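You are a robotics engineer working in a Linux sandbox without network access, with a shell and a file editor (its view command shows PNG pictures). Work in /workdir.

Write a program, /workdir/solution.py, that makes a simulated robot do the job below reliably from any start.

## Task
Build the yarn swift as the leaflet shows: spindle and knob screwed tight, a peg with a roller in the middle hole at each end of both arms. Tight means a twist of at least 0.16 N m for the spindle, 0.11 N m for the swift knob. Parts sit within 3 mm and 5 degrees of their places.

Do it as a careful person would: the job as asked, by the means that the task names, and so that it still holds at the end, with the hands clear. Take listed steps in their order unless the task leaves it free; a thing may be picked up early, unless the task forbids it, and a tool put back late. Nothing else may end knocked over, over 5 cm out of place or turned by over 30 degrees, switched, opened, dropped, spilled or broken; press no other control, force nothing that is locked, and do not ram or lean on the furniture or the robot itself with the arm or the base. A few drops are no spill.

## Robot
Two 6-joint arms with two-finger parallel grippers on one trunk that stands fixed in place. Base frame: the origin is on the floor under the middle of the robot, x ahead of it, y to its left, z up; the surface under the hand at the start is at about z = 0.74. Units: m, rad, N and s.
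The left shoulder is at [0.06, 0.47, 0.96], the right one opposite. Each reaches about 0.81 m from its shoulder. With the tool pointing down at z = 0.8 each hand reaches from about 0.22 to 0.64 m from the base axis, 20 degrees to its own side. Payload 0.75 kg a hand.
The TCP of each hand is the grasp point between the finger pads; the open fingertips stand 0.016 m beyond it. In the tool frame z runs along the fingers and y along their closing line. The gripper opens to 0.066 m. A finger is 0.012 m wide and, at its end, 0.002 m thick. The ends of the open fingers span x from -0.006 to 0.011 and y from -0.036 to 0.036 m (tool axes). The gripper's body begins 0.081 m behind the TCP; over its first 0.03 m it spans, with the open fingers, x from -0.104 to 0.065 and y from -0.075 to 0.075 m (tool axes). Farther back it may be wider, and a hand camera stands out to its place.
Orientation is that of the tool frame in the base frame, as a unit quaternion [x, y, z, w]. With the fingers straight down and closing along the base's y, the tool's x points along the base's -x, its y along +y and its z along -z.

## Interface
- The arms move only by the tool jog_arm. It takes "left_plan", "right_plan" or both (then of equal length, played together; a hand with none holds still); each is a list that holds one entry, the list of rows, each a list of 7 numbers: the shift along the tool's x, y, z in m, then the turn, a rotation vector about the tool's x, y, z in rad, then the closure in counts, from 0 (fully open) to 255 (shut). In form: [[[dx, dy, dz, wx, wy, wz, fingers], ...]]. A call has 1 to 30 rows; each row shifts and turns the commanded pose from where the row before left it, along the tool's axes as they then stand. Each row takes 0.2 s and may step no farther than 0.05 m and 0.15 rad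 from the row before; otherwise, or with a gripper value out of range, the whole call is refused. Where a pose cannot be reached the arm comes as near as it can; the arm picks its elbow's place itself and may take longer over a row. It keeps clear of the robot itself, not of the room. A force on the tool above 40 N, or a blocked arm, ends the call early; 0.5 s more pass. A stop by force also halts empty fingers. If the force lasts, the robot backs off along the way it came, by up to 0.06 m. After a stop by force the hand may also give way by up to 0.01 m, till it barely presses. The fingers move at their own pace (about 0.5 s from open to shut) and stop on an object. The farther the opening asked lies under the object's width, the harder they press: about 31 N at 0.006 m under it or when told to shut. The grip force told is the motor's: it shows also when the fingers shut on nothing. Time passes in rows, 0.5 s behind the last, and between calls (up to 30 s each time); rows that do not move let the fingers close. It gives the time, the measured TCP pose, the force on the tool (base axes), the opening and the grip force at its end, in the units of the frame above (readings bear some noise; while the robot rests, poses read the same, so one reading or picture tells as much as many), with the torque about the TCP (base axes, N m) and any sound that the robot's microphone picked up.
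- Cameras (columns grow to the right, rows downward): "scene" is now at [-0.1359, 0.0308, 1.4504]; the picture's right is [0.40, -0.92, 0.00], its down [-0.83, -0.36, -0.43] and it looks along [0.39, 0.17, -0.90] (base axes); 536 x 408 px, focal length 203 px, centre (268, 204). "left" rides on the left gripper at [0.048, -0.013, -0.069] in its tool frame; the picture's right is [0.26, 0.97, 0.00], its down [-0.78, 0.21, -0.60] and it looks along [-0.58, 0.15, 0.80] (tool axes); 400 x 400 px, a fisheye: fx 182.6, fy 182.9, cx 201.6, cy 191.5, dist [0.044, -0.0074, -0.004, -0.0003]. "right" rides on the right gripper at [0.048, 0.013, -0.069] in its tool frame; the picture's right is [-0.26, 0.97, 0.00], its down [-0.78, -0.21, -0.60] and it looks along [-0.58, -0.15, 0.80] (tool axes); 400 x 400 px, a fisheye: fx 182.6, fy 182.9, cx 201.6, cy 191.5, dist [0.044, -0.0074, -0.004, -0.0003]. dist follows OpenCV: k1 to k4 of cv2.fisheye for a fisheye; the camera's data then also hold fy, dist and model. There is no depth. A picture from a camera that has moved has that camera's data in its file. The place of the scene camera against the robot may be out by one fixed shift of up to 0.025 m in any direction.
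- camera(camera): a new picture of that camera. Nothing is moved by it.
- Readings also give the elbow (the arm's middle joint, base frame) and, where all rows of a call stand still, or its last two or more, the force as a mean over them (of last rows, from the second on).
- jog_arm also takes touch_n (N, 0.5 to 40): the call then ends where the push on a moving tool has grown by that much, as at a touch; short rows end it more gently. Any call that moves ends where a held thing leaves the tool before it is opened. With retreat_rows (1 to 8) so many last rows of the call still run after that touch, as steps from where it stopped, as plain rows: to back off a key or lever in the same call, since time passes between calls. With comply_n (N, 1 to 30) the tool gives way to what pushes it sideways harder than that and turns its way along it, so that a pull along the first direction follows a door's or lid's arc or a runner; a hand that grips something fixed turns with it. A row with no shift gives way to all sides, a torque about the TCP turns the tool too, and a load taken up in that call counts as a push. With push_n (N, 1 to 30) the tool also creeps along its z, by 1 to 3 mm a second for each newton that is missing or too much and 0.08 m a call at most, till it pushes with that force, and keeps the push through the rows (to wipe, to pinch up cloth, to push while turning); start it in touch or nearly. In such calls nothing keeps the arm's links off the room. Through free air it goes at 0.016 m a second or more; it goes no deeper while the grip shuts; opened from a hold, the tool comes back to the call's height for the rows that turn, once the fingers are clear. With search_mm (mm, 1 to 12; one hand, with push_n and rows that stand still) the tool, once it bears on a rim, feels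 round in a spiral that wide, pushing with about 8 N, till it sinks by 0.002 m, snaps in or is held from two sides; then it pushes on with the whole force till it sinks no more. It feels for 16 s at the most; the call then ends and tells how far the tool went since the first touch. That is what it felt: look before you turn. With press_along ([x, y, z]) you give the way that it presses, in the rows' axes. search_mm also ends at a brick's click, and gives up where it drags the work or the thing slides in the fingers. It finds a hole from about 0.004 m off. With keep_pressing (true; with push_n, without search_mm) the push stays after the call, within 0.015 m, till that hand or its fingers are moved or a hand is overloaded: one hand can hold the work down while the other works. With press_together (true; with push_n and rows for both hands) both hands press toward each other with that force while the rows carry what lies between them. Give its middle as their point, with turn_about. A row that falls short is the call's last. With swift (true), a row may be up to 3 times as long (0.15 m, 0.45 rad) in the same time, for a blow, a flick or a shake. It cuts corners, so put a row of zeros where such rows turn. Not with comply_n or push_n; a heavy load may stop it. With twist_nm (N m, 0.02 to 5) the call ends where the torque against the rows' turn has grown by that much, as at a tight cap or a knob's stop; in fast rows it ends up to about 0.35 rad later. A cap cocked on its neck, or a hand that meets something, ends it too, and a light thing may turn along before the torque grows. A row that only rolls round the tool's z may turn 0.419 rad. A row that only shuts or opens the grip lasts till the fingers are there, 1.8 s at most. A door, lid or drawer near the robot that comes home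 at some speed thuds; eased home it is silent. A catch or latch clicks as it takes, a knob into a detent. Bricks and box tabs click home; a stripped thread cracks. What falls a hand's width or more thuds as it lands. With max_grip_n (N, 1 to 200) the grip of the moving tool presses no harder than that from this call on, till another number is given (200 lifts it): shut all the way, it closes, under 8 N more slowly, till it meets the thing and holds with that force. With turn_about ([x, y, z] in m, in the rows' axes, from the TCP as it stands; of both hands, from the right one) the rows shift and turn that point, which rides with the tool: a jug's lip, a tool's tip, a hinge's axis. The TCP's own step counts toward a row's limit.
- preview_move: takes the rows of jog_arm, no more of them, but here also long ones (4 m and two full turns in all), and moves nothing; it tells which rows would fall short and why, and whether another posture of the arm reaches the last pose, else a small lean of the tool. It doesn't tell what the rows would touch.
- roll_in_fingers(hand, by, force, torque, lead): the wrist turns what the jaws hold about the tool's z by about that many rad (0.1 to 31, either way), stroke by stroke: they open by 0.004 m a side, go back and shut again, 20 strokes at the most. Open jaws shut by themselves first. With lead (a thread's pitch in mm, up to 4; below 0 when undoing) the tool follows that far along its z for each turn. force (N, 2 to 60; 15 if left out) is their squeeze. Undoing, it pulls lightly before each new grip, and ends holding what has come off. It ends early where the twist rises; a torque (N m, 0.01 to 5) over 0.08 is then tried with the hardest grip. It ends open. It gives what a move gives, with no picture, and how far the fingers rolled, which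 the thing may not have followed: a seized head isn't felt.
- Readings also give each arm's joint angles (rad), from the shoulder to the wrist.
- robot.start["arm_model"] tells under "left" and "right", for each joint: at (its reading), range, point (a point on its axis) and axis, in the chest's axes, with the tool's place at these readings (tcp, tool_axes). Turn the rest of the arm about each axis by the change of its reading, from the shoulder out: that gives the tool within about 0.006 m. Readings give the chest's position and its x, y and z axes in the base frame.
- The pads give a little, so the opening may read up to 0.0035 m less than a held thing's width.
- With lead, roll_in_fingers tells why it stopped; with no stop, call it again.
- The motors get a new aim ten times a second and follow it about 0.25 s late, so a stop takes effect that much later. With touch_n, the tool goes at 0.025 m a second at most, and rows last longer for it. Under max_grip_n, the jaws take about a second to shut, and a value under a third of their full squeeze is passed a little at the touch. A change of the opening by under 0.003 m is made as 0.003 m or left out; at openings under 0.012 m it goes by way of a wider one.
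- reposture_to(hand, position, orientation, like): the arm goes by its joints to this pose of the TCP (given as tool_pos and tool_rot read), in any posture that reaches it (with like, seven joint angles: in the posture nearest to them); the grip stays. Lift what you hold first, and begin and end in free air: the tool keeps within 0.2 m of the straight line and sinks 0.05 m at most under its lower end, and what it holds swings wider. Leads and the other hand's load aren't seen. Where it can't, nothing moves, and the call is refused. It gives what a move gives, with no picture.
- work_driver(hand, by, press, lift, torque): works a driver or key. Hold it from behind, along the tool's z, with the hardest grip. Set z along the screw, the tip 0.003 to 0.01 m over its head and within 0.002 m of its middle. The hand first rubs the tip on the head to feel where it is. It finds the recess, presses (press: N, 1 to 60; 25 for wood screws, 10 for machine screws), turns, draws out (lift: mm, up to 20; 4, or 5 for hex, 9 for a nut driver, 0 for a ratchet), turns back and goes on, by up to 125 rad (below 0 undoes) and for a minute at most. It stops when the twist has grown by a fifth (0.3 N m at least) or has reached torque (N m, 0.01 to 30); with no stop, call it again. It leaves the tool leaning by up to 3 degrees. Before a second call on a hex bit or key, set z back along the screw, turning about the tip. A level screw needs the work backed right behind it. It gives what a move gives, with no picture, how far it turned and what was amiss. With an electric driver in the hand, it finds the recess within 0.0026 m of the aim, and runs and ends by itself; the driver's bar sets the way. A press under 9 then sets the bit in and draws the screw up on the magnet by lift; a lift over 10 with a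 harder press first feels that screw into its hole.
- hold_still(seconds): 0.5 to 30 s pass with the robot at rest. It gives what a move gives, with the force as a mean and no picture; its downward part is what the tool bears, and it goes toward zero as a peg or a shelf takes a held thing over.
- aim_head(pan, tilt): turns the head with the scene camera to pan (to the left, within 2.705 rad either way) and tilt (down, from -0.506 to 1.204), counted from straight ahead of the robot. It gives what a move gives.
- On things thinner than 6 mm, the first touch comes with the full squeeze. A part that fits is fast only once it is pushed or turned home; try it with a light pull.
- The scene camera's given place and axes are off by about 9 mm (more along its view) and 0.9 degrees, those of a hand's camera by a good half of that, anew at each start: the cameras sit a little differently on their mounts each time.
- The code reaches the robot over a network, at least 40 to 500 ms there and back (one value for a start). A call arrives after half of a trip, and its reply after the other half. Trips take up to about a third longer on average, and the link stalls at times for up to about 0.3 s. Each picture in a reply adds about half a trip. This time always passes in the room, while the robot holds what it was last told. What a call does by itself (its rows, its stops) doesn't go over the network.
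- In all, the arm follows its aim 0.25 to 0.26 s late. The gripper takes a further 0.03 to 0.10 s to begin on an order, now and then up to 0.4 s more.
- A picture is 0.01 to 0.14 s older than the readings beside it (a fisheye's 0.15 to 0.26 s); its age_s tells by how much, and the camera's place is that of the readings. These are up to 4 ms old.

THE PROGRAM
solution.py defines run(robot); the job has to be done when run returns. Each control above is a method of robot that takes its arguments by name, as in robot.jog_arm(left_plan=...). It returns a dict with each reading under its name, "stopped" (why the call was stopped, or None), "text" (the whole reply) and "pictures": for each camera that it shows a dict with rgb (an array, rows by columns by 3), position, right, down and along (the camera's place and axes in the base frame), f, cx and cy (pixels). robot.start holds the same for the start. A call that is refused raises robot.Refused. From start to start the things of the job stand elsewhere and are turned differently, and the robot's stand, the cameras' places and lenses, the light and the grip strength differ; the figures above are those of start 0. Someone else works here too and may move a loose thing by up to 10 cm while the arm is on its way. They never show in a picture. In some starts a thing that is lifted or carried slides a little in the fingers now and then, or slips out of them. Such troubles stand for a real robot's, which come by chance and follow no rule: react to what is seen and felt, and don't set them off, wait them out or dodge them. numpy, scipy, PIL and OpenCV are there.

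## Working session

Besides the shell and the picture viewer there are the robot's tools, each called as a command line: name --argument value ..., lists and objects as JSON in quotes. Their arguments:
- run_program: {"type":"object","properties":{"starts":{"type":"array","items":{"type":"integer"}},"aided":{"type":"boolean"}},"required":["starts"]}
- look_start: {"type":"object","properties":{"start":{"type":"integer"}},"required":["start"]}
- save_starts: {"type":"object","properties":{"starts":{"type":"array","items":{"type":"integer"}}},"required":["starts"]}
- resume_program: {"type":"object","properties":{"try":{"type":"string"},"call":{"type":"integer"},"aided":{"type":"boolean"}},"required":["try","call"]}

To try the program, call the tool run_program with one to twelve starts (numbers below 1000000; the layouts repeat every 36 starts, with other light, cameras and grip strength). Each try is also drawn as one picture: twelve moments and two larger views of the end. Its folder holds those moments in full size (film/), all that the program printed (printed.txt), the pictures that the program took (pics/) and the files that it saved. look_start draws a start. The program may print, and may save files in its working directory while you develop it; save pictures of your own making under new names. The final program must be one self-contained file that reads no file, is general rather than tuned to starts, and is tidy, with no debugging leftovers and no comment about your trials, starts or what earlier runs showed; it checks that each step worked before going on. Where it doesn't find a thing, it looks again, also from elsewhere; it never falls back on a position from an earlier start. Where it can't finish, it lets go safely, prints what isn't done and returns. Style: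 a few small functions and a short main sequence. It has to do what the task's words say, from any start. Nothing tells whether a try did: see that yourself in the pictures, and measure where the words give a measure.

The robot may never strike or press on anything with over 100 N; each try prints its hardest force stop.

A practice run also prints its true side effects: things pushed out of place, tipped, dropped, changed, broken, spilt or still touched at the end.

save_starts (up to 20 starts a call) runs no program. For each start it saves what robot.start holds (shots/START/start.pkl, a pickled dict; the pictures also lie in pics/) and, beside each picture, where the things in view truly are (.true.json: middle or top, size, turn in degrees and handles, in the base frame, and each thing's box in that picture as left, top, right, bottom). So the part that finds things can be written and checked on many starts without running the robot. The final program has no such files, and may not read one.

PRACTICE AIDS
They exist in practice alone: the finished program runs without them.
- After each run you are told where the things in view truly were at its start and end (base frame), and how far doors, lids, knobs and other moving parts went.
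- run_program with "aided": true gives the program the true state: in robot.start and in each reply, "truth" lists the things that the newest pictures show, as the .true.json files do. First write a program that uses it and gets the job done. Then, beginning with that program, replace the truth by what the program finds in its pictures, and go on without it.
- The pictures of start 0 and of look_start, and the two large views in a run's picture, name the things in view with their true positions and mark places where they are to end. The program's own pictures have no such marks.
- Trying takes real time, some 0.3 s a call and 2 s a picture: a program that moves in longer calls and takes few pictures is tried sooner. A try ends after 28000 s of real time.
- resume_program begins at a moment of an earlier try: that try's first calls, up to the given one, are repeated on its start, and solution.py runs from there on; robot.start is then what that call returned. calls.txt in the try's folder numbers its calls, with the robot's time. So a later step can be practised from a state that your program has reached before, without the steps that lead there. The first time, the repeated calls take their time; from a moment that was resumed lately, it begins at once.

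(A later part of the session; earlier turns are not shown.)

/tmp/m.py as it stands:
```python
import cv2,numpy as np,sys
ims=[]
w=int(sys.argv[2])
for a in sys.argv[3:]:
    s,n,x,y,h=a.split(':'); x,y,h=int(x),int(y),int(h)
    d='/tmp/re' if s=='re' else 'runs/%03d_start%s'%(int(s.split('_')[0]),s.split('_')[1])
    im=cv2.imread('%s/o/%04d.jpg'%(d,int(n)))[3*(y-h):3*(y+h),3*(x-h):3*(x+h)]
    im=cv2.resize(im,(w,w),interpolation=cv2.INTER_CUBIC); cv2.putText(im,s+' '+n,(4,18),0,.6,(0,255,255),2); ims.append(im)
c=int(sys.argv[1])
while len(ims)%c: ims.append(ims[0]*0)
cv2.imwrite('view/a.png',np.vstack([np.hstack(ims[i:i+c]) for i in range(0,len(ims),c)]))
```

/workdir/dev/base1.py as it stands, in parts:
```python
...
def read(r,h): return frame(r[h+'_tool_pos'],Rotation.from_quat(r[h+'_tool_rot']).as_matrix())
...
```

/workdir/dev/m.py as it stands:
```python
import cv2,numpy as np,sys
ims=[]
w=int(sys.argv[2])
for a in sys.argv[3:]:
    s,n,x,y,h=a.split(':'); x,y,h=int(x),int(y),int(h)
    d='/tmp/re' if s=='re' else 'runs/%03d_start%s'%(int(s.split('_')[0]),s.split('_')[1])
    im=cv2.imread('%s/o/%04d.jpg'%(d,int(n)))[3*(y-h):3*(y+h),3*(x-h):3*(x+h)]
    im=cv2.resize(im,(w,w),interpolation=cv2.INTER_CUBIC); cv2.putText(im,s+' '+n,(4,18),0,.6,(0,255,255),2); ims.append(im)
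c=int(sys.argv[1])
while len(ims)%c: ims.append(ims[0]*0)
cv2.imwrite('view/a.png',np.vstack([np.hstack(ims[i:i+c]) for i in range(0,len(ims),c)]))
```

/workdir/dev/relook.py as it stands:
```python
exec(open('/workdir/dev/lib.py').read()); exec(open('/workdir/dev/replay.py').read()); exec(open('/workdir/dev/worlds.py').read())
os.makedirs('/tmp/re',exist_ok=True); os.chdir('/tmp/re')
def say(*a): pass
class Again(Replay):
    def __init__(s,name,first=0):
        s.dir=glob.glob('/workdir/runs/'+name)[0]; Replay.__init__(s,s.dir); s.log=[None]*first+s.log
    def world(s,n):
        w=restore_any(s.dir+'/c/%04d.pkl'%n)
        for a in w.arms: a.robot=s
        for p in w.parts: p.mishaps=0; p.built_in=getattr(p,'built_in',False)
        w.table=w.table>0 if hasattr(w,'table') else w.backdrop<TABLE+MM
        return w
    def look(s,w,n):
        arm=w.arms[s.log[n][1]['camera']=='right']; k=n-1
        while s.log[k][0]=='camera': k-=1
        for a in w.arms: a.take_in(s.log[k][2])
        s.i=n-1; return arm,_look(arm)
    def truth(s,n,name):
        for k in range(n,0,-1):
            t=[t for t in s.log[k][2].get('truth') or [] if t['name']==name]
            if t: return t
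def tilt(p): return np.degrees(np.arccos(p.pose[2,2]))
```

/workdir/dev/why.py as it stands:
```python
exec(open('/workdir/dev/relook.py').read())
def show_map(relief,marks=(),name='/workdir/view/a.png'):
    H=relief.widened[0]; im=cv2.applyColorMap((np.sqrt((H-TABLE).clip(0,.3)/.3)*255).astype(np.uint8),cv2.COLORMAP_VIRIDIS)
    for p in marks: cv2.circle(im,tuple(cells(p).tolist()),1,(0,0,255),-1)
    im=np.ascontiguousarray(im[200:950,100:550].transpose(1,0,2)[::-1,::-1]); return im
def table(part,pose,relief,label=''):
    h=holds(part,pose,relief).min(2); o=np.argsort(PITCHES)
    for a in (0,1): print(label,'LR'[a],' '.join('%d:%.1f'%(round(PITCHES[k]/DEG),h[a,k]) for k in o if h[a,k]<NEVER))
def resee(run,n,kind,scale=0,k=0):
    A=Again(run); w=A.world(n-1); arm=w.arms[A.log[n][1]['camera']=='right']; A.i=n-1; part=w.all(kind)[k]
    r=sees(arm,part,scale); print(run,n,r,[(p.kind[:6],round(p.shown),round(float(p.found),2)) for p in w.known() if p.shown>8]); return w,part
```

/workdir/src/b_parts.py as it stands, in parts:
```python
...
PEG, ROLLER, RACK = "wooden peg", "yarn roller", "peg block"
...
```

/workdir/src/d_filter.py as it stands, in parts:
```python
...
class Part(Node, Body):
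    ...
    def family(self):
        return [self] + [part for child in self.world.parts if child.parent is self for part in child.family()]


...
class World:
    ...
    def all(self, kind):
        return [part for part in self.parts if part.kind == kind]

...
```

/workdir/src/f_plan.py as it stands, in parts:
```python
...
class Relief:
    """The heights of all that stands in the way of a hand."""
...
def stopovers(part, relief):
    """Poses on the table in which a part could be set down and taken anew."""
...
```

View /workdir/view/a.png

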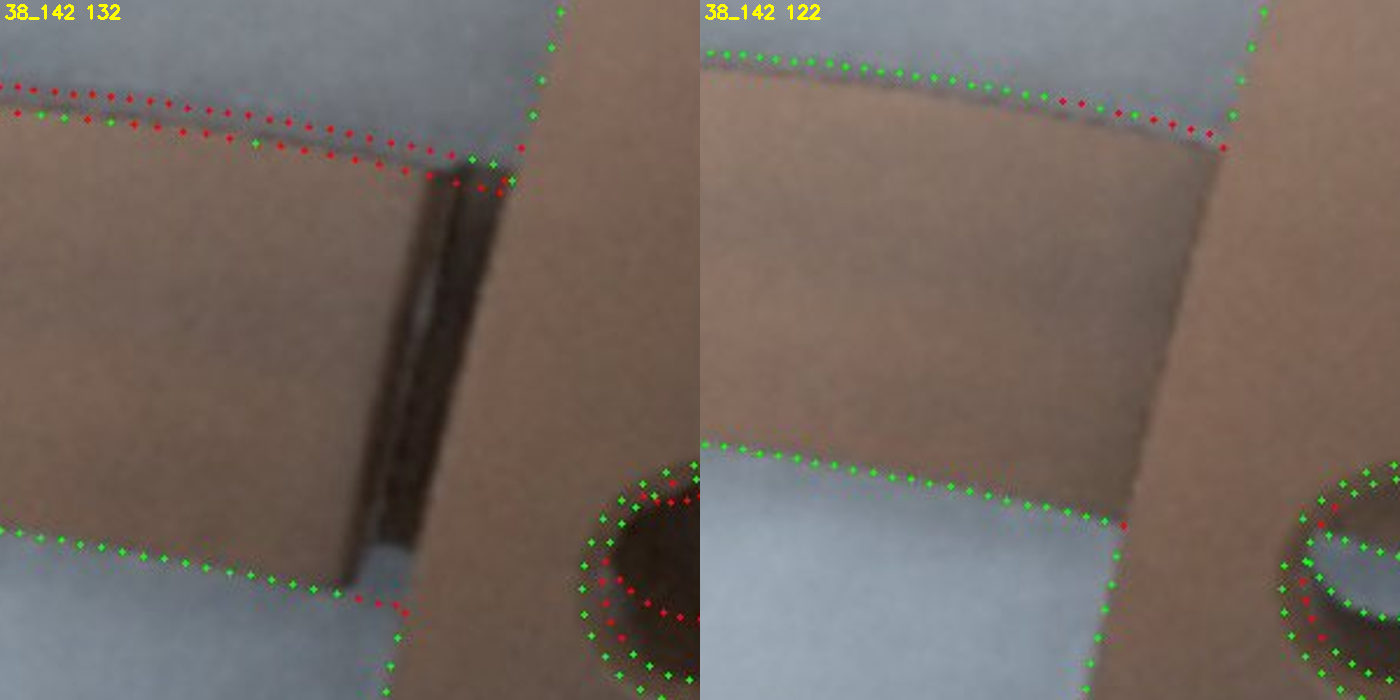

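```bash
cd /workdir && cat dev/ed.py; mkdir -p old/ctx8 && cp src/*.py old/ctx8/; dev/l 38 121 1005 1035 approach | cut -c1-170; python3 - <<'E'
import cv2,numpy as np,glob
fs=[f for f in sorted(glob.glob('/workdir/runs/038_start121/o/10[0-2]*.jpg'))]
print([f[-8:-4] for f in fs])
E
```

```text
def path(p): return p if p[0]=='/' else '/workdir/'+p if '/' in p else __import__('glob').glob('/workdir/src/%s*'%p)[0]
def sub(p,a,b,n=1):
    p=path(p); s=open(p).read(); assert s.count(a)==n,(s.count(a),a); open(p,'w').write(s.replace(a,b))
def span(p,a,b,new):
    p=path(p); s=open(p).read(); i=s.index(a); j=s.index(b,i+1) if b else len(s); open(p,'w').write(s[:i]+new+s[j:])
[1006 1947] SEEN base:247/0.87 pale:211/0.95 red:287/0.51 knob:82/0.52 peg:66/0.95
[1006 1947] TURNED 91.22
[1006 1947] route wooden peg 0.388 stop 0 right pitch -165.0
[1011 1965] SEEN base:81/0.94 foot:28/0.98 pale:114/0.28 red:195/0.71 spindle:18/0.36 sleeve:12/0.78 washer:12/0.00 knob:39/0.00 peg:10/0.00 roller:98/0.94 block:134/0.78
[1014 1972] SEEN base:104/0.83 foot:45/0.89 pale:103/0.03 red:145/0.33 spindle:20/0.90 sleeve:15/0.77 washer:10/0.00 knob:13/0.00 roller:100/0.91 block:106/0.51 roller:95
[1015 1975] at grasp [-0. -1.9 11.3]
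[1016 1977] at grasp [-1.5 -2.5 3.8]
[1017 1978] at grasp [0.7 1.7 1.6]
[1018 1980] GRIP wooden peg 8.7
[1020 1982] SEEN base:20/0.24 foot:13/0.00 pale:67/0.00 red:71/0.09 spindle:19/0.62 sleeve:15/0.53 thrust:9/0.00 washer:11/0.00 knob:9/0.00 roller:13/0.99 block:85/0.44 r
[1020 1982] SEEN base:20/0.24 foot:13/0.00 pale:65/0.00 red:72/0.10 spindle:20/0.54 sleeve:15/0.55 thrust:9/0.00 washer:11/0.00 roller:12/0.93 block:85/0.43 roller:83/0.8
[1020 1982] SEEN base:20/0.24 foot:14/0.17 pale:66/0.00 red:72/0.09 spindle:20/0.47 sleeve:15/0.55 thrust:9/0.00 washer:11/0.00 knob:8/0.00 roller:13/1.00 block:85/0.41 r
[1020 1982] NOT SEEN wooden peg 0.0 [0.0, 0.0, 0.0]
[1022 1987] SEEN foot:125/0.94 pale:181/0.87 red:416/0.81 roller:119/0.85 block:135/1.00 roller:125/0.90
[1022 1987] SEEN foot:125/0.94 pale:181/0.87 red:416/0.81 roller:119/0.85 block:135/1.00 roller:124/0.90
[1022 1987] SEEN foot:125/0.94 pale:181/0.87 red:416/0.81 roller:119/0.85 block:135/1.00 roller:125/0.90
[1022 1987] NOT SEEN wooden peg 5.459 [0.0, 0.0, 0.0]
[1025 1995] SEEN base:103/0.96 foot:120/0.96 pale:140/0.98 red:284/0.92 knob:38/0.75 roller:70/0.88 block:95/1.00 peg:26/0.92 roller:45/0.93 peg:32/0.99 roller:34/0.94 pe
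[1025 1995] WATCHED 0.222 [3, 3, 0] 9.575 0.901 [-0.2 -0. 1.2 0. 0.1 0. ]
[1027 2003] SEEN foot:127/0.95 pale:183/0.87 red:423/0.82 roller:117/0.84 block:134/1.00 roller:124/0.86
[1027 2003] SEEN foot:127/0.95 pale:183/0.87 red:423/0.82 roller:117/0.84 block:134/1.00 roller:124/0.86
[1027 2003] SEEN foot:127/0.95 pale:183/0.87 red:423/0.82 roller:117/0.84 block:134/1.00 roller:124/0.86
[1027 2003] NOT SEEN wooden peg 5.474 [0.0, 0.0, 0.0]
[1027 2003] TROUBLE the wooden peg is not where it was thought to be
[1031 2010] SEEN base:17/0.17 foot:124/0.94 pale:186/0.90 red:359/0.85 roller:112/0.81 block:151/1.00 roller:118/0.86
[1031 2010] SEEN base:16/0.16 foot:124/0.94 pale:185/0.90 red:359/0.85 roller:112/0.81 block:151/1.00 roller:118/0.86
[1031 2010] SEEN base:15/0.24 foot:124/0.94 pale:185/0.90 red:359/0.84 roller:112/0.81 block:151/1.00 roller:118/0.86 peg:65/0.14
[1031 2010] NOT SEEN wooden peg 65.475 [0.0, 0.0, 0.0]
[1033 2018] SEEN base:99/0.95 foot:120/0.96 pale:139/0.97 red:270/0.95 knob:36/0.79 roller:76/0.90 block:99/1.00 peg:23/0.92 roller:45/0.91 peg:30/1.00 roller:32/0.94 peg
[1033 2018] WATCHED 0.23 [3, 3, 0] 11.972 0.981 [0.9 0. -2.3 -0. 0.3 -0. ]
[1035 2025] SEEN base:9/0.00 foot:123/0.93 pale:187/0.89 red:353/0.88 roller:113/0.83 block:151/1.00 roller:118/0.88
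[1035 2025] SEEN base:9/0.00 foot:123/0.93 pale:187/0.89 red:353/0.88 roller:113/0.83 block:151/1.00 roller:118/0.88 peg:9/0.39
[1035 2025] SEEN base:9/0.00 foot:123/0.93 pale:187/0.89 red:353/0.88 roller:113/0.83 block:151/1.00 roller:118/0.88
[1035 2025] NOT SEEN wooden peg 7.693 [0.0, 0.28, 0.0]
[1035 2025] TROUBLE the wooden peg is not where it was thought to be
['1006', '1011', '1014', '1020', '1022', '1025', '1027']
```

```bash
cd /workdir && python3 dev/m.py 3 520 38_121:1011:200:165:160 38_121:1014:200:165:160 38_121:1020:200:165:160 38_121:1022:200:165:160 38_121:1025:200:165:160 38_121:1027:200:200:70
```

```text
(no output)
```

View /workdir/view/a.png

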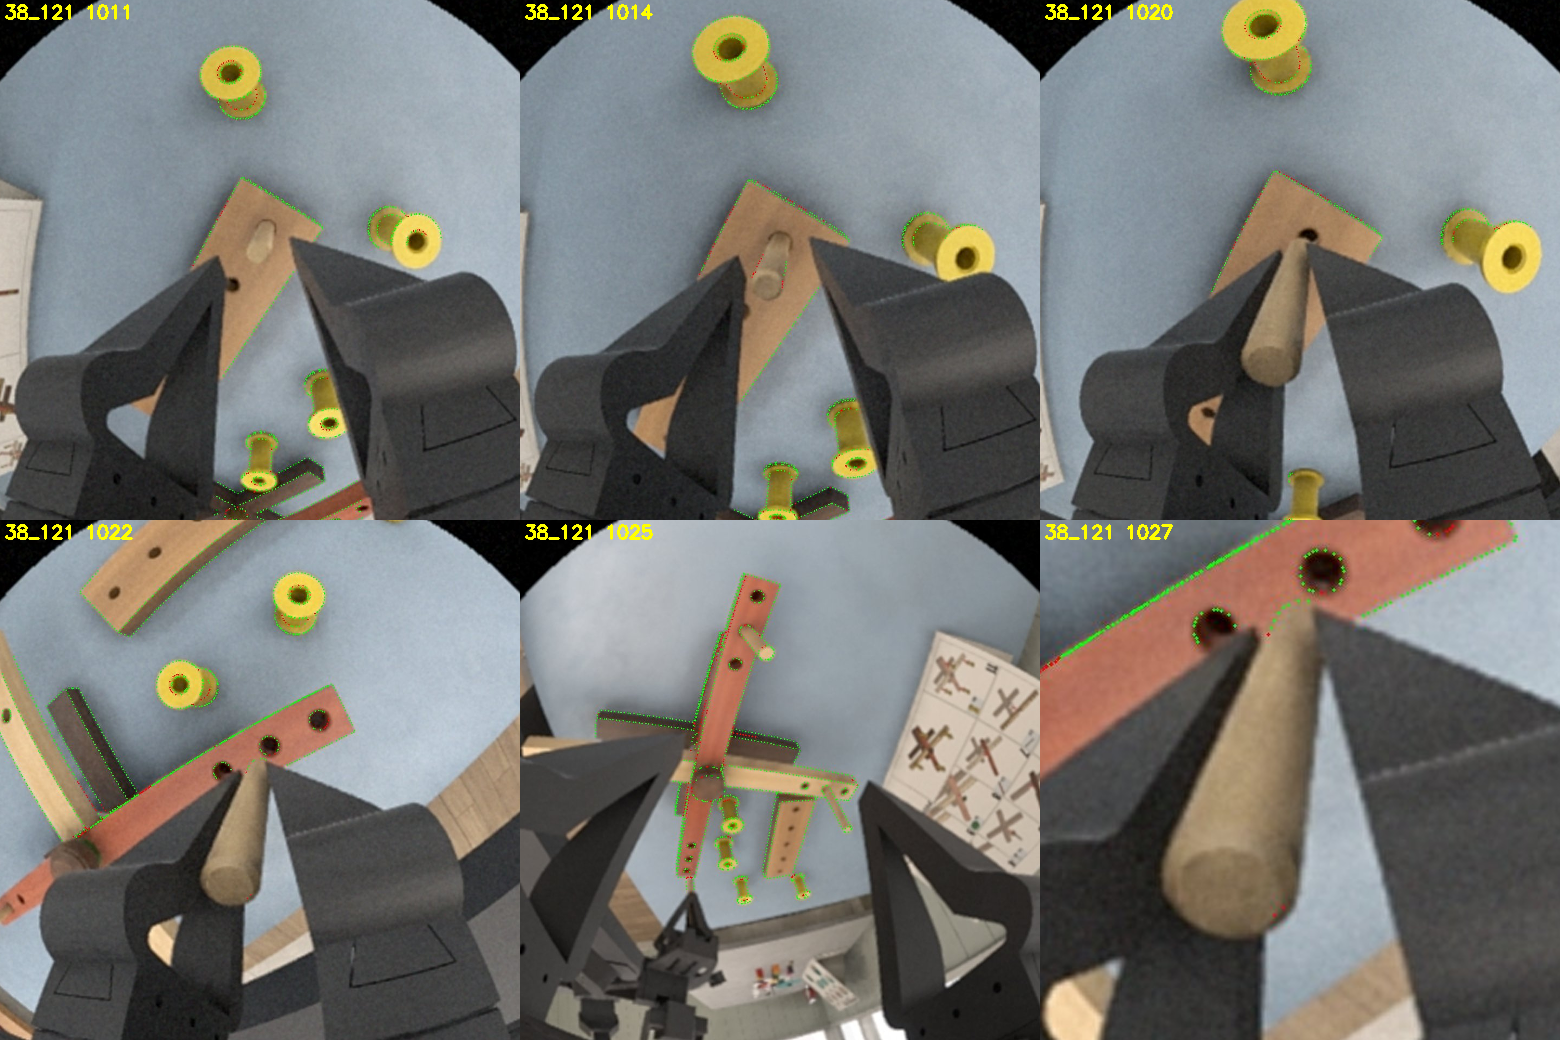

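```bash
cd /workdir && grep -h "route \(wooden peg\|yarn roller\)" runs/03[678]_*/log.txt | awk '{print $5,$NF}' | sort | uniq -c; grep -h "route " runs/03[678]_*/log.txt | grep -v "wooden\|roller" | awk '{print $4,$NF}' | sort | uniq -c | awk '{printf "%s %s:%s; ",$2,$3,$1}'; cat > /tmp/t.py <<'E'
exec(open('/workdir/dev/why.py').read())
import resource
resource.setrlimit(resource.RLIMIT_AS,(2.5e9.__int__(),)*2)
A=Again('038_start138'); w=A.world(166)
block=w.all(RACK)[0]; t=time.time()
relief=Relief(w,but=block.family())
s=stopovers(block,relief); print(len(s),time.time()-t,resource.getrusage(0).ru_maxrss)
E
python3 /tmp/t.py 2>&1 | tail -5; dev/l 38 138 163 400; tail -3 runs/038_start138/calls.txt; cat runs/038_start138/printed.txt | tail -5
```

```text
     21 peg -10.0
     14 peg -165.0
     26 peg -20.0
     20 peg -28.0
     10 peg -35.0
      1 peg -45.0
      3 peg -55.0
      7 peg -65.0
     39 roller -10.0
     24 roller -20.0
      4 roller -28.0
      1 roller -35.0
      1 roller -55.0
      1 roller -78.0
      5 roller 0.0
      5 roller 10.0
      1 roller 180.0
      2 roller 20.0
cross -10.0:3; cross 0.0:22; cross 10.0:18; pale 0.0:24; peg -10.0:171; peg 0.0:173; peg 20.0:2; red -10.0:3; red 0.0:8; red 10.0:16; riser -10.0:6; riser -20.0:5; riser 0.0:15; riser 10.0:3; riser 150.0:1; riser 180.0:5; spindle -10.0:1; spindle -102.0:172; spindle -115.0:1; spindle -125.0:1; spindle -150.0:1; spindle -20.0:5; spindle -35.0:3; spindle -55.0:1; spindle -65.0:1; spindle -90.0:1; spindle 0.0:16; spindle 10.0:1; spindle 102.0:349; spindle 115.0:1; spindle 125.0:1; spindle 20.0:1; spindle 28.0:1; spindle 35.0:2; spindle 45.0:16; spindle 65.0:2; spindle 78.0:4; spindle 90.0:9; swift -10.0:9; swift -20.0:5; swift 0.0:43; swift 20.0:1; swift 28.0:1; swift 35.0:4;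 thrust -10.0:11; thrust -165.0:1; thrust -20.0:2; thrust 0.0:12; thrust 180.0:10; top -10.0:8; top -20.0:5; top -28.0:1; top 0.0:27; top 10.0:4; top 165.0:2; top 180.0:2; 63 0.8340473175048828 171956
[165 320] PLACED cross foot [0.5 0.3 -0.1 -0.4 0.7 -0.2]
[165 320] CHECKPOINT done cross foot
[166 320] CHECKPOINT after lay_cross
[166 320] STEP fit_spindle real 373
[166 320] route spindle 1000.0 stop 0 left pitch 0.0
[166 320] route spindle 1000.0 stop 0 left pitch 0.0
[166 320] route spindle 5.893 stop 32 left pitch -115.0
[166 320] MAKE WAY peg block
[166 320] route peg block 1000.0 stop 0 right pitch 0.0
[166 320] route peg block 1.851 stop 1 left pitch -10.0
[166 320] MAKE WAY spindle
[166 320] route spindle 1000.01 stop 0 right pitch 102.0
[166 320] route spindle 1000.01 stop 0 right pitch 102.0
[166 320] route spindle 2.263 stop 13 left pitch -102.0
[166 320] MAKE WAY peg block
[166 320] route peg block 1000.0 stop 0 right pitch 0.0
[166 320] route peg block 1.851 stop 1 left pitch -10.0
[166 320] MAKE WAY spindle
[166 320] route spindle 1000.01 stop 0 right pitch 102.0
[166 320] route spindle 1000.01 stop 0 right pitch 102.0
[166 320] route spindle 2.263 stop 13 left pitch -102.0
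[166 320] MAKE WAY peg block
[166 320] route peg block 1000.0 stop 0 right pitch 0.0
[166 320] route peg block 1.851 stop 1 left pitch -10.0
[166 320] MAKE WAY spindle
[166 320] route spindle 1000.01 stop 0 right pitch 102.0
[166 320] route spindle 1000.01 stop 0 right pitch 102.0
[166 320] route spindle 2.263 stop 13 left pitch -102.0
[166 320] MAKE WAY peg block
[166 320] route peg block 1000.0 stop 0 right pitch 0.0
[166 320] route peg block 1.851 stop 1 left pitch -10.0
[166 320] MAKE WAY spindle
[166 320] route spindle 1000.01 stop 0 right pitch 102.0
[166 320] route spindle 1000.01 stop 0 right pitch 102.0
[166 320] route spindle 2.263 stop 13 left pitch -102.0
[166 320] MAKE WAY peg block
[166 320] route peg block 1000.0 stop 0 right pitch 0.0
[166 320] route peg block 1.851 stop 1 left pitch -10.0
[166 320] MAKE WAY spindle
[166 320] route spindle 1000.01 stop 0 right pitch 102.0
[166 320] route spindle 1000.01 stop 0 right pitch 102.0
[166 320] route spindle 2.263 stop 13 left pitch -102.0
[166 320] MAKE WAY peg block
[166 320] route peg block 1000.0 stop 0 right pitch 0.0
[166 320] route peg block 1.851 stop 1 left pitch -10.0
[166 320] MAKE WAY spindle
[166 320] route spindle 1000.01 stop 0 right pitch 102.0
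[166 320] route spindle 1000.01 stop 0 right pitch 102.0
[166 320] route spindle 2.263 stop 13 left pitch -102.0
[166 320] MAKE WAY peg block
[166 320] route peg block 1000.0 stop 0 right pitch 0.0
[166 320] route peg block 1.851 stop 1 left pitch -10.0
[166 320] MAKE WAY spindle
[166 320] route spindle 1000.01 stop 0 right pitch 102.0
[166 320] route spindle 1000.01 stop 0 right pitch 102.0
[166 320] route spindle 2.263 stop 13 left pitch -102.0
[166 320] MAKE WAY peg block
[166 320] route peg block 1000.0 stop 0 right pitch 0.0
[166 320] route peg block 1.851 stop 1 left pitch -10.0
[166 320] MAKE WAY spindle
[166 320] route spindle 1000.01 stop 0 right pitch 102.0
[166 320] route spindle 1000.01 stop 0 right pitch 102.0
[166 320] route spindle 2.263 stop 13 left pitch -102.0
[166 320] MAKE WAY peg block
[166 320] route peg block 1000.0 stop 0 right pitch 0.0
[166 320] route peg block 1.851 stop 1 left pitch -10.0
[166 320] MAKE WAY spindle
[166 320] route spindle 1000.01 stop 0 right pitch 102.0
[166 320] route spindle 1000.01 stop 0 right pitch 102.0
[166 320] route spindle 2.263 stop 13 left pitch -102.0
[166 320] MAKE WAY peg block
[166 320] route peg block 1000.0 stop 0 right pitch 0.0
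[166 320] route peg block 1.851 stop 1 left pitch -10.0
[166 320] MAKE WAY spindle
[166 320] route spindle 1000.01 stop 0 right pitch 102.0
[166 320] route spindle 1000.01 stop 0 right pitch 102.0
[166 320] route spindle 2.263 stop 13 left pitch -102.0
[166 320] MAKE WAY peg block
[166 320] route peg block 1000.0 stop 0 right pitch 0.0
[166 320] route peg block 1.851 stop 1 left pitch -10.0
[166 320] MAKE WAY spindle
[166 320] route spindle 1000.01 stop 0 right pitch 102.0
[166 320] route spindle 1000.01 stop 0 right pitch 102.0
[166 320] route spindle 2.263 stop 13 left pitch -102.0
[166 320] MAKE WAY peg block
[166 320] route peg block 1000.0 stop 0 right pitch 0.0
[166 320] route peg block 1.851 stop 1 left pitch -10.0
[166 320] MAKE WAY spindle
[166 320] route spindle 1000.01 stop 0 right pitch 102.0
[166 320] route spindle 1000.01 stop 0 right pitch 102.0
[166 320] route spindle 2.263 stop 13 left pitch -102.0
[166 320] MAKE WAY peg block
[166 320] route peg block 1000.0 stop 0 right pitch 0.0
[166 320] route peg block 1.851 stop 1 left pitch -10.0
[166 320] MAKE WAY spindle
[166 320] route spindle 1000.01 stop 0 right pitch 102.0
[166 320] route spindle 1000.01 stop 0 right pitch 102.0
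[166 320] route spindle 2.263 stop 13 left pitch -102.0
[166 320] MAKE WAY peg block
[166 320] route peg block 1000.0 stop 0 right pitch 0.0
[166 320] route peg block 1.851 stop 1 left pitch -10.0
[166 320] MAKE WAY spindle
[166 320] route spindle 1000.01 stop 0 right pitch 102.0
[166 320] route spindle 1000.01 stop 0 right pitch 102.0
[166 320] route spindle 2.263 stop 13 left pitch -102.0
[166 320] MAKE WAY peg block
[166 320] route peg block 1000.0 stop 0 right pitch 0.0
[166 320] route peg block 1.851 stop 1 left pitch -10.0
[166 320] MAKE WAY spindle
[166 320] route spindle 1000.01 stop 0 right pitch 102.0
[166 320] route spindle 1000.01 stop 0 right pitch 102.0
[166 320] route spindle 2.263 stop 13 left pitch -102.0
[166 320] MAKE WAY peg block
[166 320] route peg block 1000.0 stop 0 right pitch 0.0
[166 320] route peg block 1.851 stop 1 left pitch -10.0
[166 320] MAKE WAY spindle
[166 320] route spindle 1000.01 stop 0 right pitch 102.0
[166 320] route spindle 1000.01 stop 0 right pitch 102.0
[166 320] route spindle 2.263 stop 13 left pitch -102.0
[166 320] MAKE WAY peg block
[166 320] route peg block 1000.0 stop 0 right pitch 0.0
[166 320] route peg block 1.851 stop 1 left pitch -10.0
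[166 320] MAKE WAY spindle
[166 320] route spindle 1000.01 stop 0 right pitch 102.0
[166 320] route spindle 1000.01 stop 0 right pitch 102.0
[166 320] route spindle 2.263 stop 13 left pitch -102.0
[166 320] MAKE WAY peg block
[166 320] route peg block 1000.0 stop 0 right pitch 0.0
[166 320] route peg block 1.851 stop 1 left pitch -10.0
[166 320] MAKE WAY spindle
[166 320] route spindle 1000.01 stop 0 right pitch 102.0
[166 320] route spindle 1000.01 stop 0 right pitch 102.0
[166 320] route spindle 2.263 stop 13 left pitch -102.0
[166 320] MAKE WAY peg block
[166 320] route peg block 1000.0 stop 0 right pitch 0.0
[166 320] route peg block 1.851 stop 1 left pitch -10.0
[166 320] MAKE WAY spindle
[166 320] route spindle 1000.01 stop 0 right pitch 102.0
[166 320] route spindle 1000.01 stop 0 right pitch 102.0
[166 320] route spindle 2.263 stop 13 left pitch -102.0
[166 320] MAKE WAY peg block
[166 320] route peg block 1000.0 stop 0 right pitch 0.0
[166 320] route peg block 1.851 stop 1 left pitch -10.0
[166 320] MAKE WAY spindle
[166 320] route spindle 1000.01 stop 0 right pitch 102.0
[166 320] route spindle 1000.01 stop 0 right pitch 102.0
[166 320] route spindle 2.263 stop 13 left pitch -102.0
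[166 320] MAKE WAY peg block
[166 320] route peg block 1000.0 stop 0 right pitch 0.0
[166 320] route peg block 1.851 stop 1 left pitch -10.0
[166 320] MAKE WAY spindle
[166 320] route spindle 1000.01 stop 0 right pitch 102.0
[166 320] route spindle 1000.01 stop 0 right pitch 102.0
[166 320] route spindle 2.263 stop 13 left pitch -102.0
[166 320] MAKE WAY peg block
[166 320] route peg block 1000.0 stop 0 right pitch 0.0
[166 320] route peg block 1.851 stop 1 left pitch -10.0
[166 320] MAKE WAY spindle
[166 320] route spindle 1000.01 stop 0 right pitch 102.0
[166 320] route spindle 1000.01 stop 0 right pitch 102.0
[166 320] route spindle 2.263 stop 13 left pitch -102.0
[166 320] MAKE WAY peg block
[166 320] route peg block 1000.0 stop 0 right pitch 0.0
[166 320] route peg block 1.851 stop 1 left pitch -10.0
[166 320] MAKE WAY spindle
[166 320] route spindle 1000.01 stop 0 right pitch 102.0
[166 320] route spindle 1000.01 stop 0 right pitch 102.0
[166 320] route spindle 2.263 stop 13 left pitch -102.0
[166 320] MAKE WAY peg block
[166 320] route peg block 1000.0 stop 0 right pitch 0.0
[166 320] route peg block 1.851 stop 1 left pitch -10.0
[166 320] MAKE WAY spindle
[166 320] route spindle 1000.01 stop 0 right pitch 102.0
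[166 320] route spindle 1000.01 stop 0 right pitch 102.0
[166 320] route spindle 2.263 stop 13 left pitch -102.0
[166 320] MAKE WAY peg block
[166 320] route peg block 1000.0 stop 0 right pitch 0.0
[166 320] route peg block 1.851 stop 1 left pitch -10.0
[166 320] MAKE WAY spindle
[166 320] route spindle 1000.01 stop 0 right pitch 102.0
[166 320] route spindle 1000.01 stop 0 right pitch 102.0
[166 320] route spindle 2.263 stop 13 left pitch -102.0
[166 320] MAKE WAY peg block
[166 320] route peg block 1000.0 stop 0 right pitch 0.0
[166 320] route peg block 1.851 stop 1 left pitch -10.0
[166 320] MAKE WAY spindle
[166 320] route spindle 1000.01 stop 0 right pitch 102.0
[166 320] route spindle 1000.01 stop 0 right pitch 102.0
[166 320] route spindle 2.263 stop 13 left pitch -102.0
[166 320] MAKE WAY peg block
[166 320] route peg block 1000.0 stop 0 right pitch 0.0
[166 320] route peg block 1.851 stop 1 left pitch -10.0
[166 320] MAKE WAY spindle
[166 320] route spindle 1000.01 stop 0 right pitch 102.0
[166 320] route spindle 1000.01 stop 0 right pitch 102.0
[166 320] route spindle 2.263 stop 13 left pitch -102.0
[166 320] MAKE WAY peg block
[166 320] route peg block 1000.0 stop 0 right pitch 0.0
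[166 320] route peg block 1.851 stop 1 left pitch -10.0
[166 320] MAKE WAY spindle
[166 320] route spindle 1000.01 stop 0 right pitch 102.0
[166 320] route spindle 1000.01 stop 0 right pitch 102.0
[166 320] route spindle 2.263 stop 13 left pitch -102.0
[166 320] MAKE WAY peg block
[166 320] route peg block 1000.0 stop 0 right pitch 0.0
[166 320] route peg block 1.851 stop 1 left pitch -10.0
[166 320] MAKE WAY spindle
[166 320] route spindle 1000.01 stop 0 right pitch 102.0
[166 320] route spindle 1000.01 stop 0 right pitch 102.0
[166 320] route spindle 2.263 stop 13 left pitch -102.0
[166 320] MAKE WAY peg block
[166 320] route peg block 1000.0 stop 0 right pitch 0.0
[166 320] route peg block 1.851 stop 1 left pitch -10.0
[166 320] MAKE WAY spindle
[166 320] route spindle 1000.01 stop 0 right pitch 102.0
[166 320] route spindle 1000.01 stop 0 right pitch 102.0
[166 320] route spindle 2.263 stop 13 left pitch -102.0
[166 320] MAKE WAY peg block
[166 320] route peg block 1000.0 stop 0 right pitch 0.0
[166 320] route peg block 1.851 stop 1 left pitch -10.0
[166 320] MAKE WAY spindle
[166 320] route spindle 1000.01 stop 0 right pitch 102.0
[166 320] route spindle 1000.01 stop 0 right pitch 102.0
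[166 320] route spindle 2.263 stop 13 left pitch -102.0
[166 320] MAKE WAY peg block
[166 320] route peg block 1000.0 stop 0 right pitch 0.0
[166 320] route peg block 1.851 stop 1 left pitch -10.0
[166 320] MAKE WAY spindle
[166 320] route spindle 1000.01 stop 0 right pitch 102.0
[166 320] route spindle 1000.01 stop 0 right pitch 102.0
[166 320] route spindle 2.263 stop 13 left pitch -102.0
[166 320] MAKE WAY peg block
[166 320] route peg block 1000.0 stop 0 right pitch 0.0
[166 320] route peg block 1.851 stop 1 left pitch -10.0
[166 320] MAKE WAY spindle
[166 320] route spindle 1000.01 stop 0 right pitch 102.0
[166 320] route spindle 1000.01 stop 0 right pitch 102.0
[166 320] route spindle 2.263 stop 13 left pitch -102.0
[166 320] MAKE WAY peg block
[166 320] route peg block 1000.0 stop 0 right pitch 0.0
[166 320] route peg block 1.851 stop 1 left pitch -10.0
[166 320] MAKE WAY spindle
[166 320] route spindle 1000.01 stop 0 right pitch 102.0
[166 320] route spindle 1000.01 stop 0 right pitch 102.0
[166 320] route spindle 2.263 stop 13 left pitch -102.0
[166 320] MAKE WAY peg block
[166 320] route peg block 1000.0 stop 0 right pitch 0.0
[166 320] route peg block 1.851 stop 1 left pitch -10.0
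[166 320] MAKE WAY spindle
[166 320] route spindle 1000.01 stop 0 right pitch 102.0
[166 320] route spindle 1000.01 stop 0 right pitch 102.0
[166 320] route spindle 2.263 stop 13 left pitch -102.0
[166 320] MAKE WAY peg block
[166 320] route peg block 1000.0 stop 0 right pitch 0.0
[166 320] route peg block 1.851 stop 1 left pitch -10.0
[166 320] MAKE WAY spindle
[166 320] route spindle 1000.01 stop 0 right pitch 102.0
[166 320] route spindle 1000.01 stop 0 right pitch 102.0
[166 320] route spindle 2.263 stop 13 left pitch -102.0
[166 320] MAKE WAY peg block
[166 320] route peg block 1000.0 stop 0 right pitch 0.0
[166 320] route peg block 1.851 stop 1 left pitch -10.0
[166 320] MAKE WAY spindle
[166 320] route spindle 1000.01 stop 0 right pitch 102.0
[166 320] route spindle 1000.01 stop 0 right pitch 102.0
[166 320] route spindle 2.263 stop 13 left pitch -102.0
[166 320] MAKE WAY peg block
[166 320] route peg block 1000.0 stop 0 right pitch 0.0
[166 320] route peg block 1.851 stop 1 left pitch -10.0
[166 320] MAKE WAY spindle
[166 320] route spindle 1000.01 stop 0 right pitch 102.0
[166 320] route spindle 1000.01 stop 0 right pitch 102.0
[166 320] route spindle 2.263 stop 13 left pitch -102.0
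[166 320] MAKE WAY peg block
[166 320] route peg block 1000.0 stop 0 right pitch 0.0
[166 320] route peg block 1.851 stop 1 left pitch -10.0
[166 320] MAKE WAY spindle
[166 320] route spindle 1000.01 stop 0 right pitch 102.0
[166 320] route spindle 1000.01 stop 0 right pitch 102.0
[166 320] route spindle 2.263 stop 13 left pitch -102.0
[166 320] MAKE WAY peg block
[166 320] route peg block 1000.0 stop 0 right pitch 0.0
[166 320] route peg block 1.851 stop 1 left pitch -10.0
[166 320] MAKE WAY spindle
[166 320] route spindle 1000.01 stop 0 right pitch 102.0
[166 320] route spindle 1000.01 stop 0 right pitch 102.0
< truncated lines 306-355 >
...t pitch -102.0
[166 320] MAKE WAY peg block
[166 320] route peg block 1000.0 stop 0 right pitch 0.0
[166 320] route peg block 1.851 stop 1 left pitch -10.0
[166 320] MAKE WAY spindle
[166 320] route spindle 1000.01 stop 0 right pitch 102.0
[166 320] route spindle 1000.01 stop 0 right pitch 102.0
[166 320] route spindle 2.263 stop 13 left pitch -102.0
[166 320] MAKE WAY peg block
[166 320] route peg block 1000.0 stop 0 right pitch 0.0
[166 320] route peg block 1.851 stop 1 left pitch -10.0
[166 320] MAKE WAY spindle
[166 320] route spindle 1000.01 stop 0 right pitch 102.0
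[166 320] route spindle 1000.01 stop 0 right pitch 102.0
[166 320] route spindle 2.263 stop 13 left pitch -102.0
[166 320] MAKE WAY peg block
[166 320] route peg block 1000.0 stop 0 right pitch 0.0
[166 320] route peg block 1.851 stop 1 left pitch -10.0
[166 320] MAKE WAY spindle
[166 320] route spindle 1000.01 stop 0 right pitch 102.0
[166 320] route spindle 1000.01 stop 0 right pitch 102.0
[166 320] route spindle 2.263 stop 13 left pitch -102.0
[166 320] MAKE WAY peg block
[166 320] route peg block 1000.0 stop 0 right pitch 0.0
[166 320] route peg block 1.851 stop 1 left pitch -10.0
[166 320] MAKE WAY spindle
[166 320] route spindle 1000.01 stop 0 right pitch 102.0
[166 320] route spindle 1000.01 stop 0 right pitch 102.0
[166 320] route spindle 2.263 stop 13 left pitch -102.0
[166 320] MAKE WAY peg block
[166 320] route peg block 1000.0 stop 0 right pitch 0.0
[166 320] route peg block 1.851 stop 1 left pitch -10.0
[166 320] MAKE WAY spindle
[166 320] route spindle 1000.01 stop 0 right pitch 102.0
[166 320] route spindle 1000.01 stop 0 right pitch 102.0
[166 320] route spindle 2.263 stop 13 left pitch -102.0
[166 320] MAKE WAY peg block
[166 320] route peg block 1000.0 stop 0 right pitch 0.0
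[166 320] route peg block 1.851 stop 1 left pitch -10.0
[166 320] MAKE WAY spindle
[166 320] route spindle 1000.01 stop 0 right pitch 102.0
[166 320] route spindle 1000.01 stop 0 right pitch 102.0
[166 320] route spindle 2.263 stop 13 left pitch -102.0
[166 320] MAKE WAY peg block
[166 320] route peg block 1000.0 stop 0 right pitch 0.0
[166 320] route peg block 1.851 stop 1 left pitch -10.0
[166 320] MAKE WAY spindle
[166 320] route spindle 1000.01 stop 0 right pitch 102.0
[166 320] route spindle 1000.01 stop 0 right pitch 102.0
[166 320] route spindle 2.263 stop 13 left pitch -102.0
[166 320] MAKE WAY peg block
[166 320] route peg block 1000.0 stop 0 right pitch 0.0
[166 320] route peg block 1.851 stop 1 left pitch -10.0
[166 320] MAKE WAY spindle
[166 320] route spindle 1000.01 stop 0 right pitch 102.0
[166 320] route spindle 1000.01 stop 0 right pitch 102.0
[166 320] route spindle 2.263 stop 13 left pitch -102.0
[166 320] MAKE WAY peg block
[166 320] route peg block 1000.0 stop 0 right pitch 0.0
[166 320] route peg block 1.851 stop 1 left pitch -10.0
[166 320] MAKE WAY spindle
[166 320] route spindle 1000.01 stop 0 right pitch 102.0
[166 320] route spindle 1000.01 stop 0 right pitch 102.0
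[166 320] route spindle 2.263 stop 13 left pitch -102.0
[166 320] MAKE WAY peg block
[166 320] route peg block 1000.0 stop 0 right pitch 0.0
[166 320] route peg block 1.851 stop 1 left pitch -10.0
[166 320] MAKE WAY spindle
[166 320] route spindle 1000.01 stop 0 right pitch 102.0
[166 320] route spindle 1000.01 stop 0 right pitch 102.0
[166 320] route spindle 2.263 stop 13 left pitch -102.0
[166 320] MAKE WAY peg block
[166 320] route peg block 1000.0 stop 0 right pitch 0.0
[166 320] route peg block 1.851 stop 1 left pitch -10.0
[166 320] MAKE WAY spindle
[166 320] route spindle 1000.01 stop 0 right pitch 102.0
[166 320] route spindle 1000.01 stop 0 right pitch 102.0
[166 320] route spindle 2.263 stop 13 left pitch -102.0
[166 320] MAKE WAY peg block
[166 320] route peg block 1000.0 stop 0 right pitch 0.0
[166 320] route peg block 1.851 stop 1 left pitch -10.0
[166 320] MAKE WAY spindle
[166 320] route spindle 1000.01 stop 0 right pitch 102.0
[166 320] route spindle 1000.01 stop 0 right pitch 102.0
[166 320] route spindle 2.263 stop 13 left pitch -102.0
[166 320] MAKE WAY peg block
[166 320] route peg block 1000.0 stop 0 right pitch 0.0
[166 320] route peg block 1.851 stop 1 left pitch -10.0
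[166 320] MAKE WAY spindle
[166 320] route spindle 1000.01 stop 0 right pitch 102.0
[166 320] route spindle 1000.01 stop 0 right pitch 102.0
[166 320] route spindle 2.263 stop 13 left pitch -102.0
[166 320] MAKE WAY peg block
[166 320] route peg block 1000.0 stop 0 right pitch 0.0
[166 320] route peg block 1.851 stop 1 left pitch -10.0
[166 320] MAKE WAY spindle
[166 320] route spindle 1000.01 stop 0 right pitch 102.0
[166 320] route spindle 1000.01 stop 0 right pitch 102.0
[166 320] route spindle 2.263 stop 13 left pitch -102.0
[166 320] MAKE WAY peg block
[166 320] route peg block 1000.0 stop 0 right pitch 0.0
[166 320] route peg block 1.851 stop 1 left pitch -10.0
[166 320] MAKE WAY spindle
[166 320] route spindle 1000.01 stop 0 right pitch 102.0
[166 320] route spindle 1000.01 stop 0 right pitch 102.0
[166 320] route spindle 2.263 stop 13 left pitch -102.0
[166 320] MAKE WAY peg block
[166 320] route peg block 1000.0 stop 0 right pitch 0.0
[166 320] route peg block 1.851 stop 1 left pitch -10.0
[166 320] MAKE WAY spindle
[166 320] route spindle 1000.01 stop 0 right pitch 102.0
[166 320] route spindle 1000.01 stop 0 right pitch 102.0
[166 320] route spindle 2.263 stop 13 left pitch -102.0
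[166 320] MAKE WAY peg block
[166 320] route peg block 1000.0 stop 0 right pitch 0.0
[166 320] route peg block 1.851 stop 1 left pitch -10.0
[166 320] MAKE WAY spindle
[166 320] route spindle 1000.01 stop 0 right pitch 102.0
[166 320] route spindle 1000.01 stop 0 right pitch 102.0
[166 320] route spindle 2.263 stop 13 left pitch -102.0
[166 320] MAKE WAY peg block
[166 320] route peg block 1000.0 stop 0 right pitch 0.0
[166 320] route peg block 1.851 stop 1 left pitch -10.0
[166 320] MAKE WAY spindle
[166 320] route spindle 1000.01 stop 0 right pitch 102.0
[166 320] route spindle 1000.01 stop 0 right pitch 102.0
[166 320] route spindle 2.263 stop 13 left pitch -102.0
[166 320] MAKE WAY peg block
[166 320] route peg block 1000.0 stop 0 right pitch 0.0
[166 320] route peg block 1.851 stop 1 left pitch -10.0
[166 320] MAKE WAY spindle
[166 320] route spindle 1000.01 stop 0 right pitch 102.0
[166 320] route spindle 1000.01 stop 0 right pitch 102.0
[166 320] route spindle 2.263 stop 13 left pitch -102.0
[166 320] MAKE WAY peg block
[166 320] route peg block 1000.0 stop 0 right pitch 0.0
[166 320] route peg block 1.851 stop 1 left pitch -10.0
[166 320] MAKE WAY spindle
[166 320] route spindle 1000.01 stop 0 right pitch 102.0
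[166 320] route spindle 1000.01 stop 0 right pitch 102.0
[166 320] route spindle 2.263 stop 13 left pitch -102.0
[166 320] MAKE WAY peg block
[166 320] route peg block 1000.0 stop 0 right pitch 0.0
[166 320] route peg block 1.851 stop 1 left pitch -10.0
[166 320] MAKE WAY spindle
[166 320] route spindle 1000.01 stop 0 right pitch 102.0
[166 320] route spindle 1000.01 stop 0 right pitch 102.0
[166 320] route spindle 2.263 stop 13 left pitch -102.0
[166 320] MAKE WAY peg block
[166 320] route peg block 1000.0 stop 0 right pitch 0.0
[166 320] route peg block 1.851 stop 1 left pitch -10.0
[166 320] MAKE WAY spindle
[166 320] route spindle 1000.01 stop 0 right pitch 102.0
[166 320] route spindle 1000.01 stop 0 right pitch 102.0
[166 320] route spindle 2.263 stop 13 left pitch -102.0
[166 320] MAKE WAY peg block
[166 320] route peg block 1000.0 stop 0 right pitch 0.0
[166 320] route peg block 1.851 stop 1 left pitch -10.0
[166 320] MAKE WAY spindle
[166 320] route spindle 1000.01 stop 0 right pitch 102.0
[166 320] route spindle 1000.01 stop 0 right pitch 102.0
[166 320] route spindle 2.263 stop 13 left pitch -102.0
[166 320] MAKE WAY peg block
[166 320] route peg block 1000.0 stop 0 right pitch 0.0
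[166 320] route peg block 1.851 stop 1 left pitch -10.0
[166 320] MAKE WAY spindle
[166 320] route spindle 1000.01 stop 0 right pitch 102.0
[166 320] route spindle 1000.01 stop 0 right pitch 102.0
[166 320] route spindle 2.263 stop 13 left pitch -102.0
[166 320] MAKE WAY peg block
[166 320] route peg block 1000.0 stop 0 right pitch 0.0
[166 320] route peg block 1.851 stop 1 left pitch -10.0
[166 320] MAKE WAY spindle
[166 320] route spindle 1000.01 stop 0 right pitch 102.0
[166 320] route spindle 1000.01 stop 0 right pitch 102.0
[166 320] route spindle 2.263 stop 13 left pitch -102.0
[166 320] MAKE WAY peg block
[166 320] route peg block 1000.0 stop 0 right pitch 0.0
[166 320] route peg block 1.851 stop 1 left pitch -10.0
[166 320] MAKE WAY spindle
[166 320] route spindle 1000.01 stop 0 right pitch 102.0
[166 320] route spindle 1000.01 stop 0 right pitch 102.0
[166 320] route spindle 2.263 stop 13 left pitch -102.0
[166 320] MAKE WAY peg block
[166 320] route peg block 1000.0 stop 0 right pitch 0.0
[166 320] route peg block 1.851 stop 1 left pitch -10.0
[166 320] MAKE WAY spindle
[166 320] route spindle 1000.01 stop 0 right pitch 102.0
[166 320] route spindle 1000.01 stop 0 right pitch 102.0
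[166 320] route spindle 2.263 stop 13 left pitch -102.0
[166 320] MAKE WAY peg block
[166 320] route peg block 1000.0 stop 0 right pitch 0.0
[166 320] route peg block 1.851 stop 1 left pitch -10.0
[166 320] MAKE WAY spindle
[166 320] route spindle 1000.01 stop 0 right pitch 102.0
[166 320] route spindle 1000.01 stop 0 right pitch 102.0
[166 320] route spindle 2.263 stop 13 left pitch -102.0
[166 320] MAKE WAY peg block
[166 320] route peg block 1000.0 stop 0 right pitch 0.0
[166 320] route peg block 1.851 stop 1 left pitch -10.0
[166 320] MAKE WAY spindle
[166 320] route spindle 1000.01 stop 0 right pitch 102.0
[166 320] route spindle 1000.01 stop 0 right pitch 102.0
[166 320] route spindle 2.263 stop 13 left pitch -102.0
[166 320] MAKE WAY peg block
[166 320] route peg block 1000.0 stop 0 right pitch 0.0
[166 320] route peg block 1.851 stop 1 left pitch -10.0
[166 320] MAKE WAY spindle
[166 320] route spindle 1000.01 stop 0 right pitch 102.0
[166 320] route spindle 1000.01 stop 0 right pitch 102.0
[166 320] route spindle 2.263 stop 13 left pitch -102.0
[166 320] MAKE WAY peg block
[166 320] route peg block 1000.0 stop 0 right pitch 0.0
[166 320] route peg block 1.851 stop 1 left pitch -10.0
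[166 320] MAKE WAY spindle
[166 320] route spindle 1000.01 stop 0 right pitch 102.0
[166 320] route spindle 1000.01 stop 0 right pitch 102.0
[166 320] route spindle 2.263 stop 13 left pitch -102.0
[166 320] MAKE WAY peg block
[166 320] route peg block 1000.0 stop 0 right pitch 0.0
[166 320] route peg block 1.851 stop 1 left pitch -10.0
[166 320] MAKE WAY spindle
[166 320] route spindle 1000.01 stop 0 right pitch 102.0
[166 320] route spindle 1000.01 stop 0 right pitch 102.0
[166 320] route spindle 2.263 stop 13 left pitch -102.0
[166 320] MAKE WAY peg block
[166 320] route peg block 1000.0 stop 0 right pitch 0.0
[166 320] route peg block 1.851 stop 1 left pitch -10.0
[166 320] MAKE WAY spindle
[166 320] route spindle 1000.01 stop 0 right pitch 102.0
[166 320] route spindle 1000.01 stop 0 right pitch 102.0
[166 320] route spindle 2.263 stop 13 left pitch -102.0
[166 320] MAKE WAY peg block
[166 320] route peg block 1000.0 stop 0 right pitch 0.0
[166 320] route peg block 1.851 stop 1 left pitch -10.0
[166 320] MAKE WAY spindle
[166 320] route spindle 1000.01 stop 0 right pitch 102.0
[166 320] route spindle 1000.01 stop 0 right pitch 102.0
[166 320] route spindle 2.263 stop 13 left pitch -102.0
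[166 320] MAKE WAY peg block
[166 320] route peg block 1000.0 stop 0 right pitch 0.0
[166 320] route peg block 1.851 stop 1 left pitch -10.0
[166 320] MAKE WAY spindle
[166 320] route spindle 1000.01 stop 0 right pitch 102.0
[166 320] route spindle 1000.01 stop 0 right pitch 102.0
[166 320] route spindle 2.263 stop 13 left pitch -102.0
[166 320] MAKE WAY peg block
[166 320] route peg block 1000.0 stop 0 right pitch 0.0
[166 320] route peg block 1.851 stop 1 left pitch -10.0
[166 320] MAKE WAY spindle
[166 320] route spindle 1000.01 stop 0 right pitch 102.0
[166 320] route spindle 1000.01 stop 0 right pitch 102.0
[166 320] route spindle 2.263 stop 13 left pitch -102.0
[166 320] MAKE WAY peg block
[166 320] route peg block 1000.0 stop 0 right pitch 0.0
[166 320] route peg block 1.851 stop 1 left pitch -10.0
[166 320] MAKE WAY spindle
[166 320] route spindle 1000.01 stop 0 right pitch 102.0
[166 320] route spindle 1000.01 stop 0 right pitch 102.0
[166 320] route spindle 2.263 stop 13 left pitch -102.0
[166 320] MAKE WAY peg block
[166 320] route peg block 1000.0 stop 0 right pitch 0.0
[166 320] route peg block 1.851 stop 1 left pitch -10.0
[166 320] MAKE WAY spindle
[166 320] route spindle 1000.01 stop 0 right pitch 102.0
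[166 320] route spindle 1000.01 stop 0 right pitch 102.0
[166 320] route spindle 2.263 stop 13 left pitch -102.0
[166 320] MAKE WAY peg block
[166 320] route peg block 1000.0 stop 0 right pitch 0.0
[166 320] route peg block 1.851 stop 1 left pitch -10.0
[166 320] MAKE WAY spindle
[166 320] route spindle 1000.01 stop 0 right pitch 102.0
[166 320] route spindle 1000.01 stop 0 right pitch 102.0
[166 320] route spindle 2.263 stop 13 left pitch -102.0
[166 320] MAKE WAY peg block
[166 320] route peg block 1000.0 stop 0 right pitch 0.0
[166 320] route peg block 1.851 stop 1 left pitch -10.0
[166 320] MAKE WAY spindle
[166 320] route spindle 1000.01 stop 0 right pitch 102.0
[166 320] route spindle 1000.01 stop 0 right pitch 102.0
[166 320] route spindle 2.263 stop 13 left pitch -102.0
[166 320] MAKE WAY peg block
[166 320] route peg block 1000.0 stop 0 right pitch 0.0
[166 320] route peg block 1.851 stop 1 left pitch -10.0
[166 320] MAKE WAY spindle
[166 320] route spindle 1000.01 stop 0 right pitch 102.0
[166 320] route spindle 1000.01 stop 0 right pitch 102.0
[166 320] route spindle 2.263 stop 13 left pitch -102.0
[166 320] MAKE WAY peg block
[166 320] route peg block 1000.0 stop 0 right pitch 0.0
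[166 320] route peg block 1.851 stop 1 left pitch -10.0
[166 320] MAKE WAY spindle
[166 320] route spindle 1000.01 stop 0 right pitch 102.0
[166 320] route spindle 1000.01 stop 0 right pitch 102.0
[166 320] route spindle 2.263 stop 13 left pitch -102.0
[166 320] MAKE WAY peg block
[166 320] route peg block 1000.0 stop 0 right pitch 0.0
[166 320] route peg block 1.851 stop 1 left pitch -10.0
[166 320] MAKE WAY spindle
[166 320] route spindle 1000.01 stop 0 right pitch 102.0
[166 320] route spindle 1000.01 stop 0 right pitch 102.0
[166 320] route spindle 2.263 stop 13 left pitch -102.0
[166 320] MAKE WAY peg block
[166 320] route peg block 1000.0 stop 0 right pitch 0.0
[166 320] route peg block 1.851 stop 1 left pitch -10.0
[166 320] MAKE WAY spindle
[166 320] route spindle 1000.01 stop 0 right pitch 102.0
[166 320] route spindle 1000.01 stop 0 right pitch 102.0
[166 320] route spindle 2.263 stop 13 left pitch -102.0
[166 320] MAKE WAY peg block
164 319.8 s jog_arm
165 320.1 s camera
166 320.6 s camera
```

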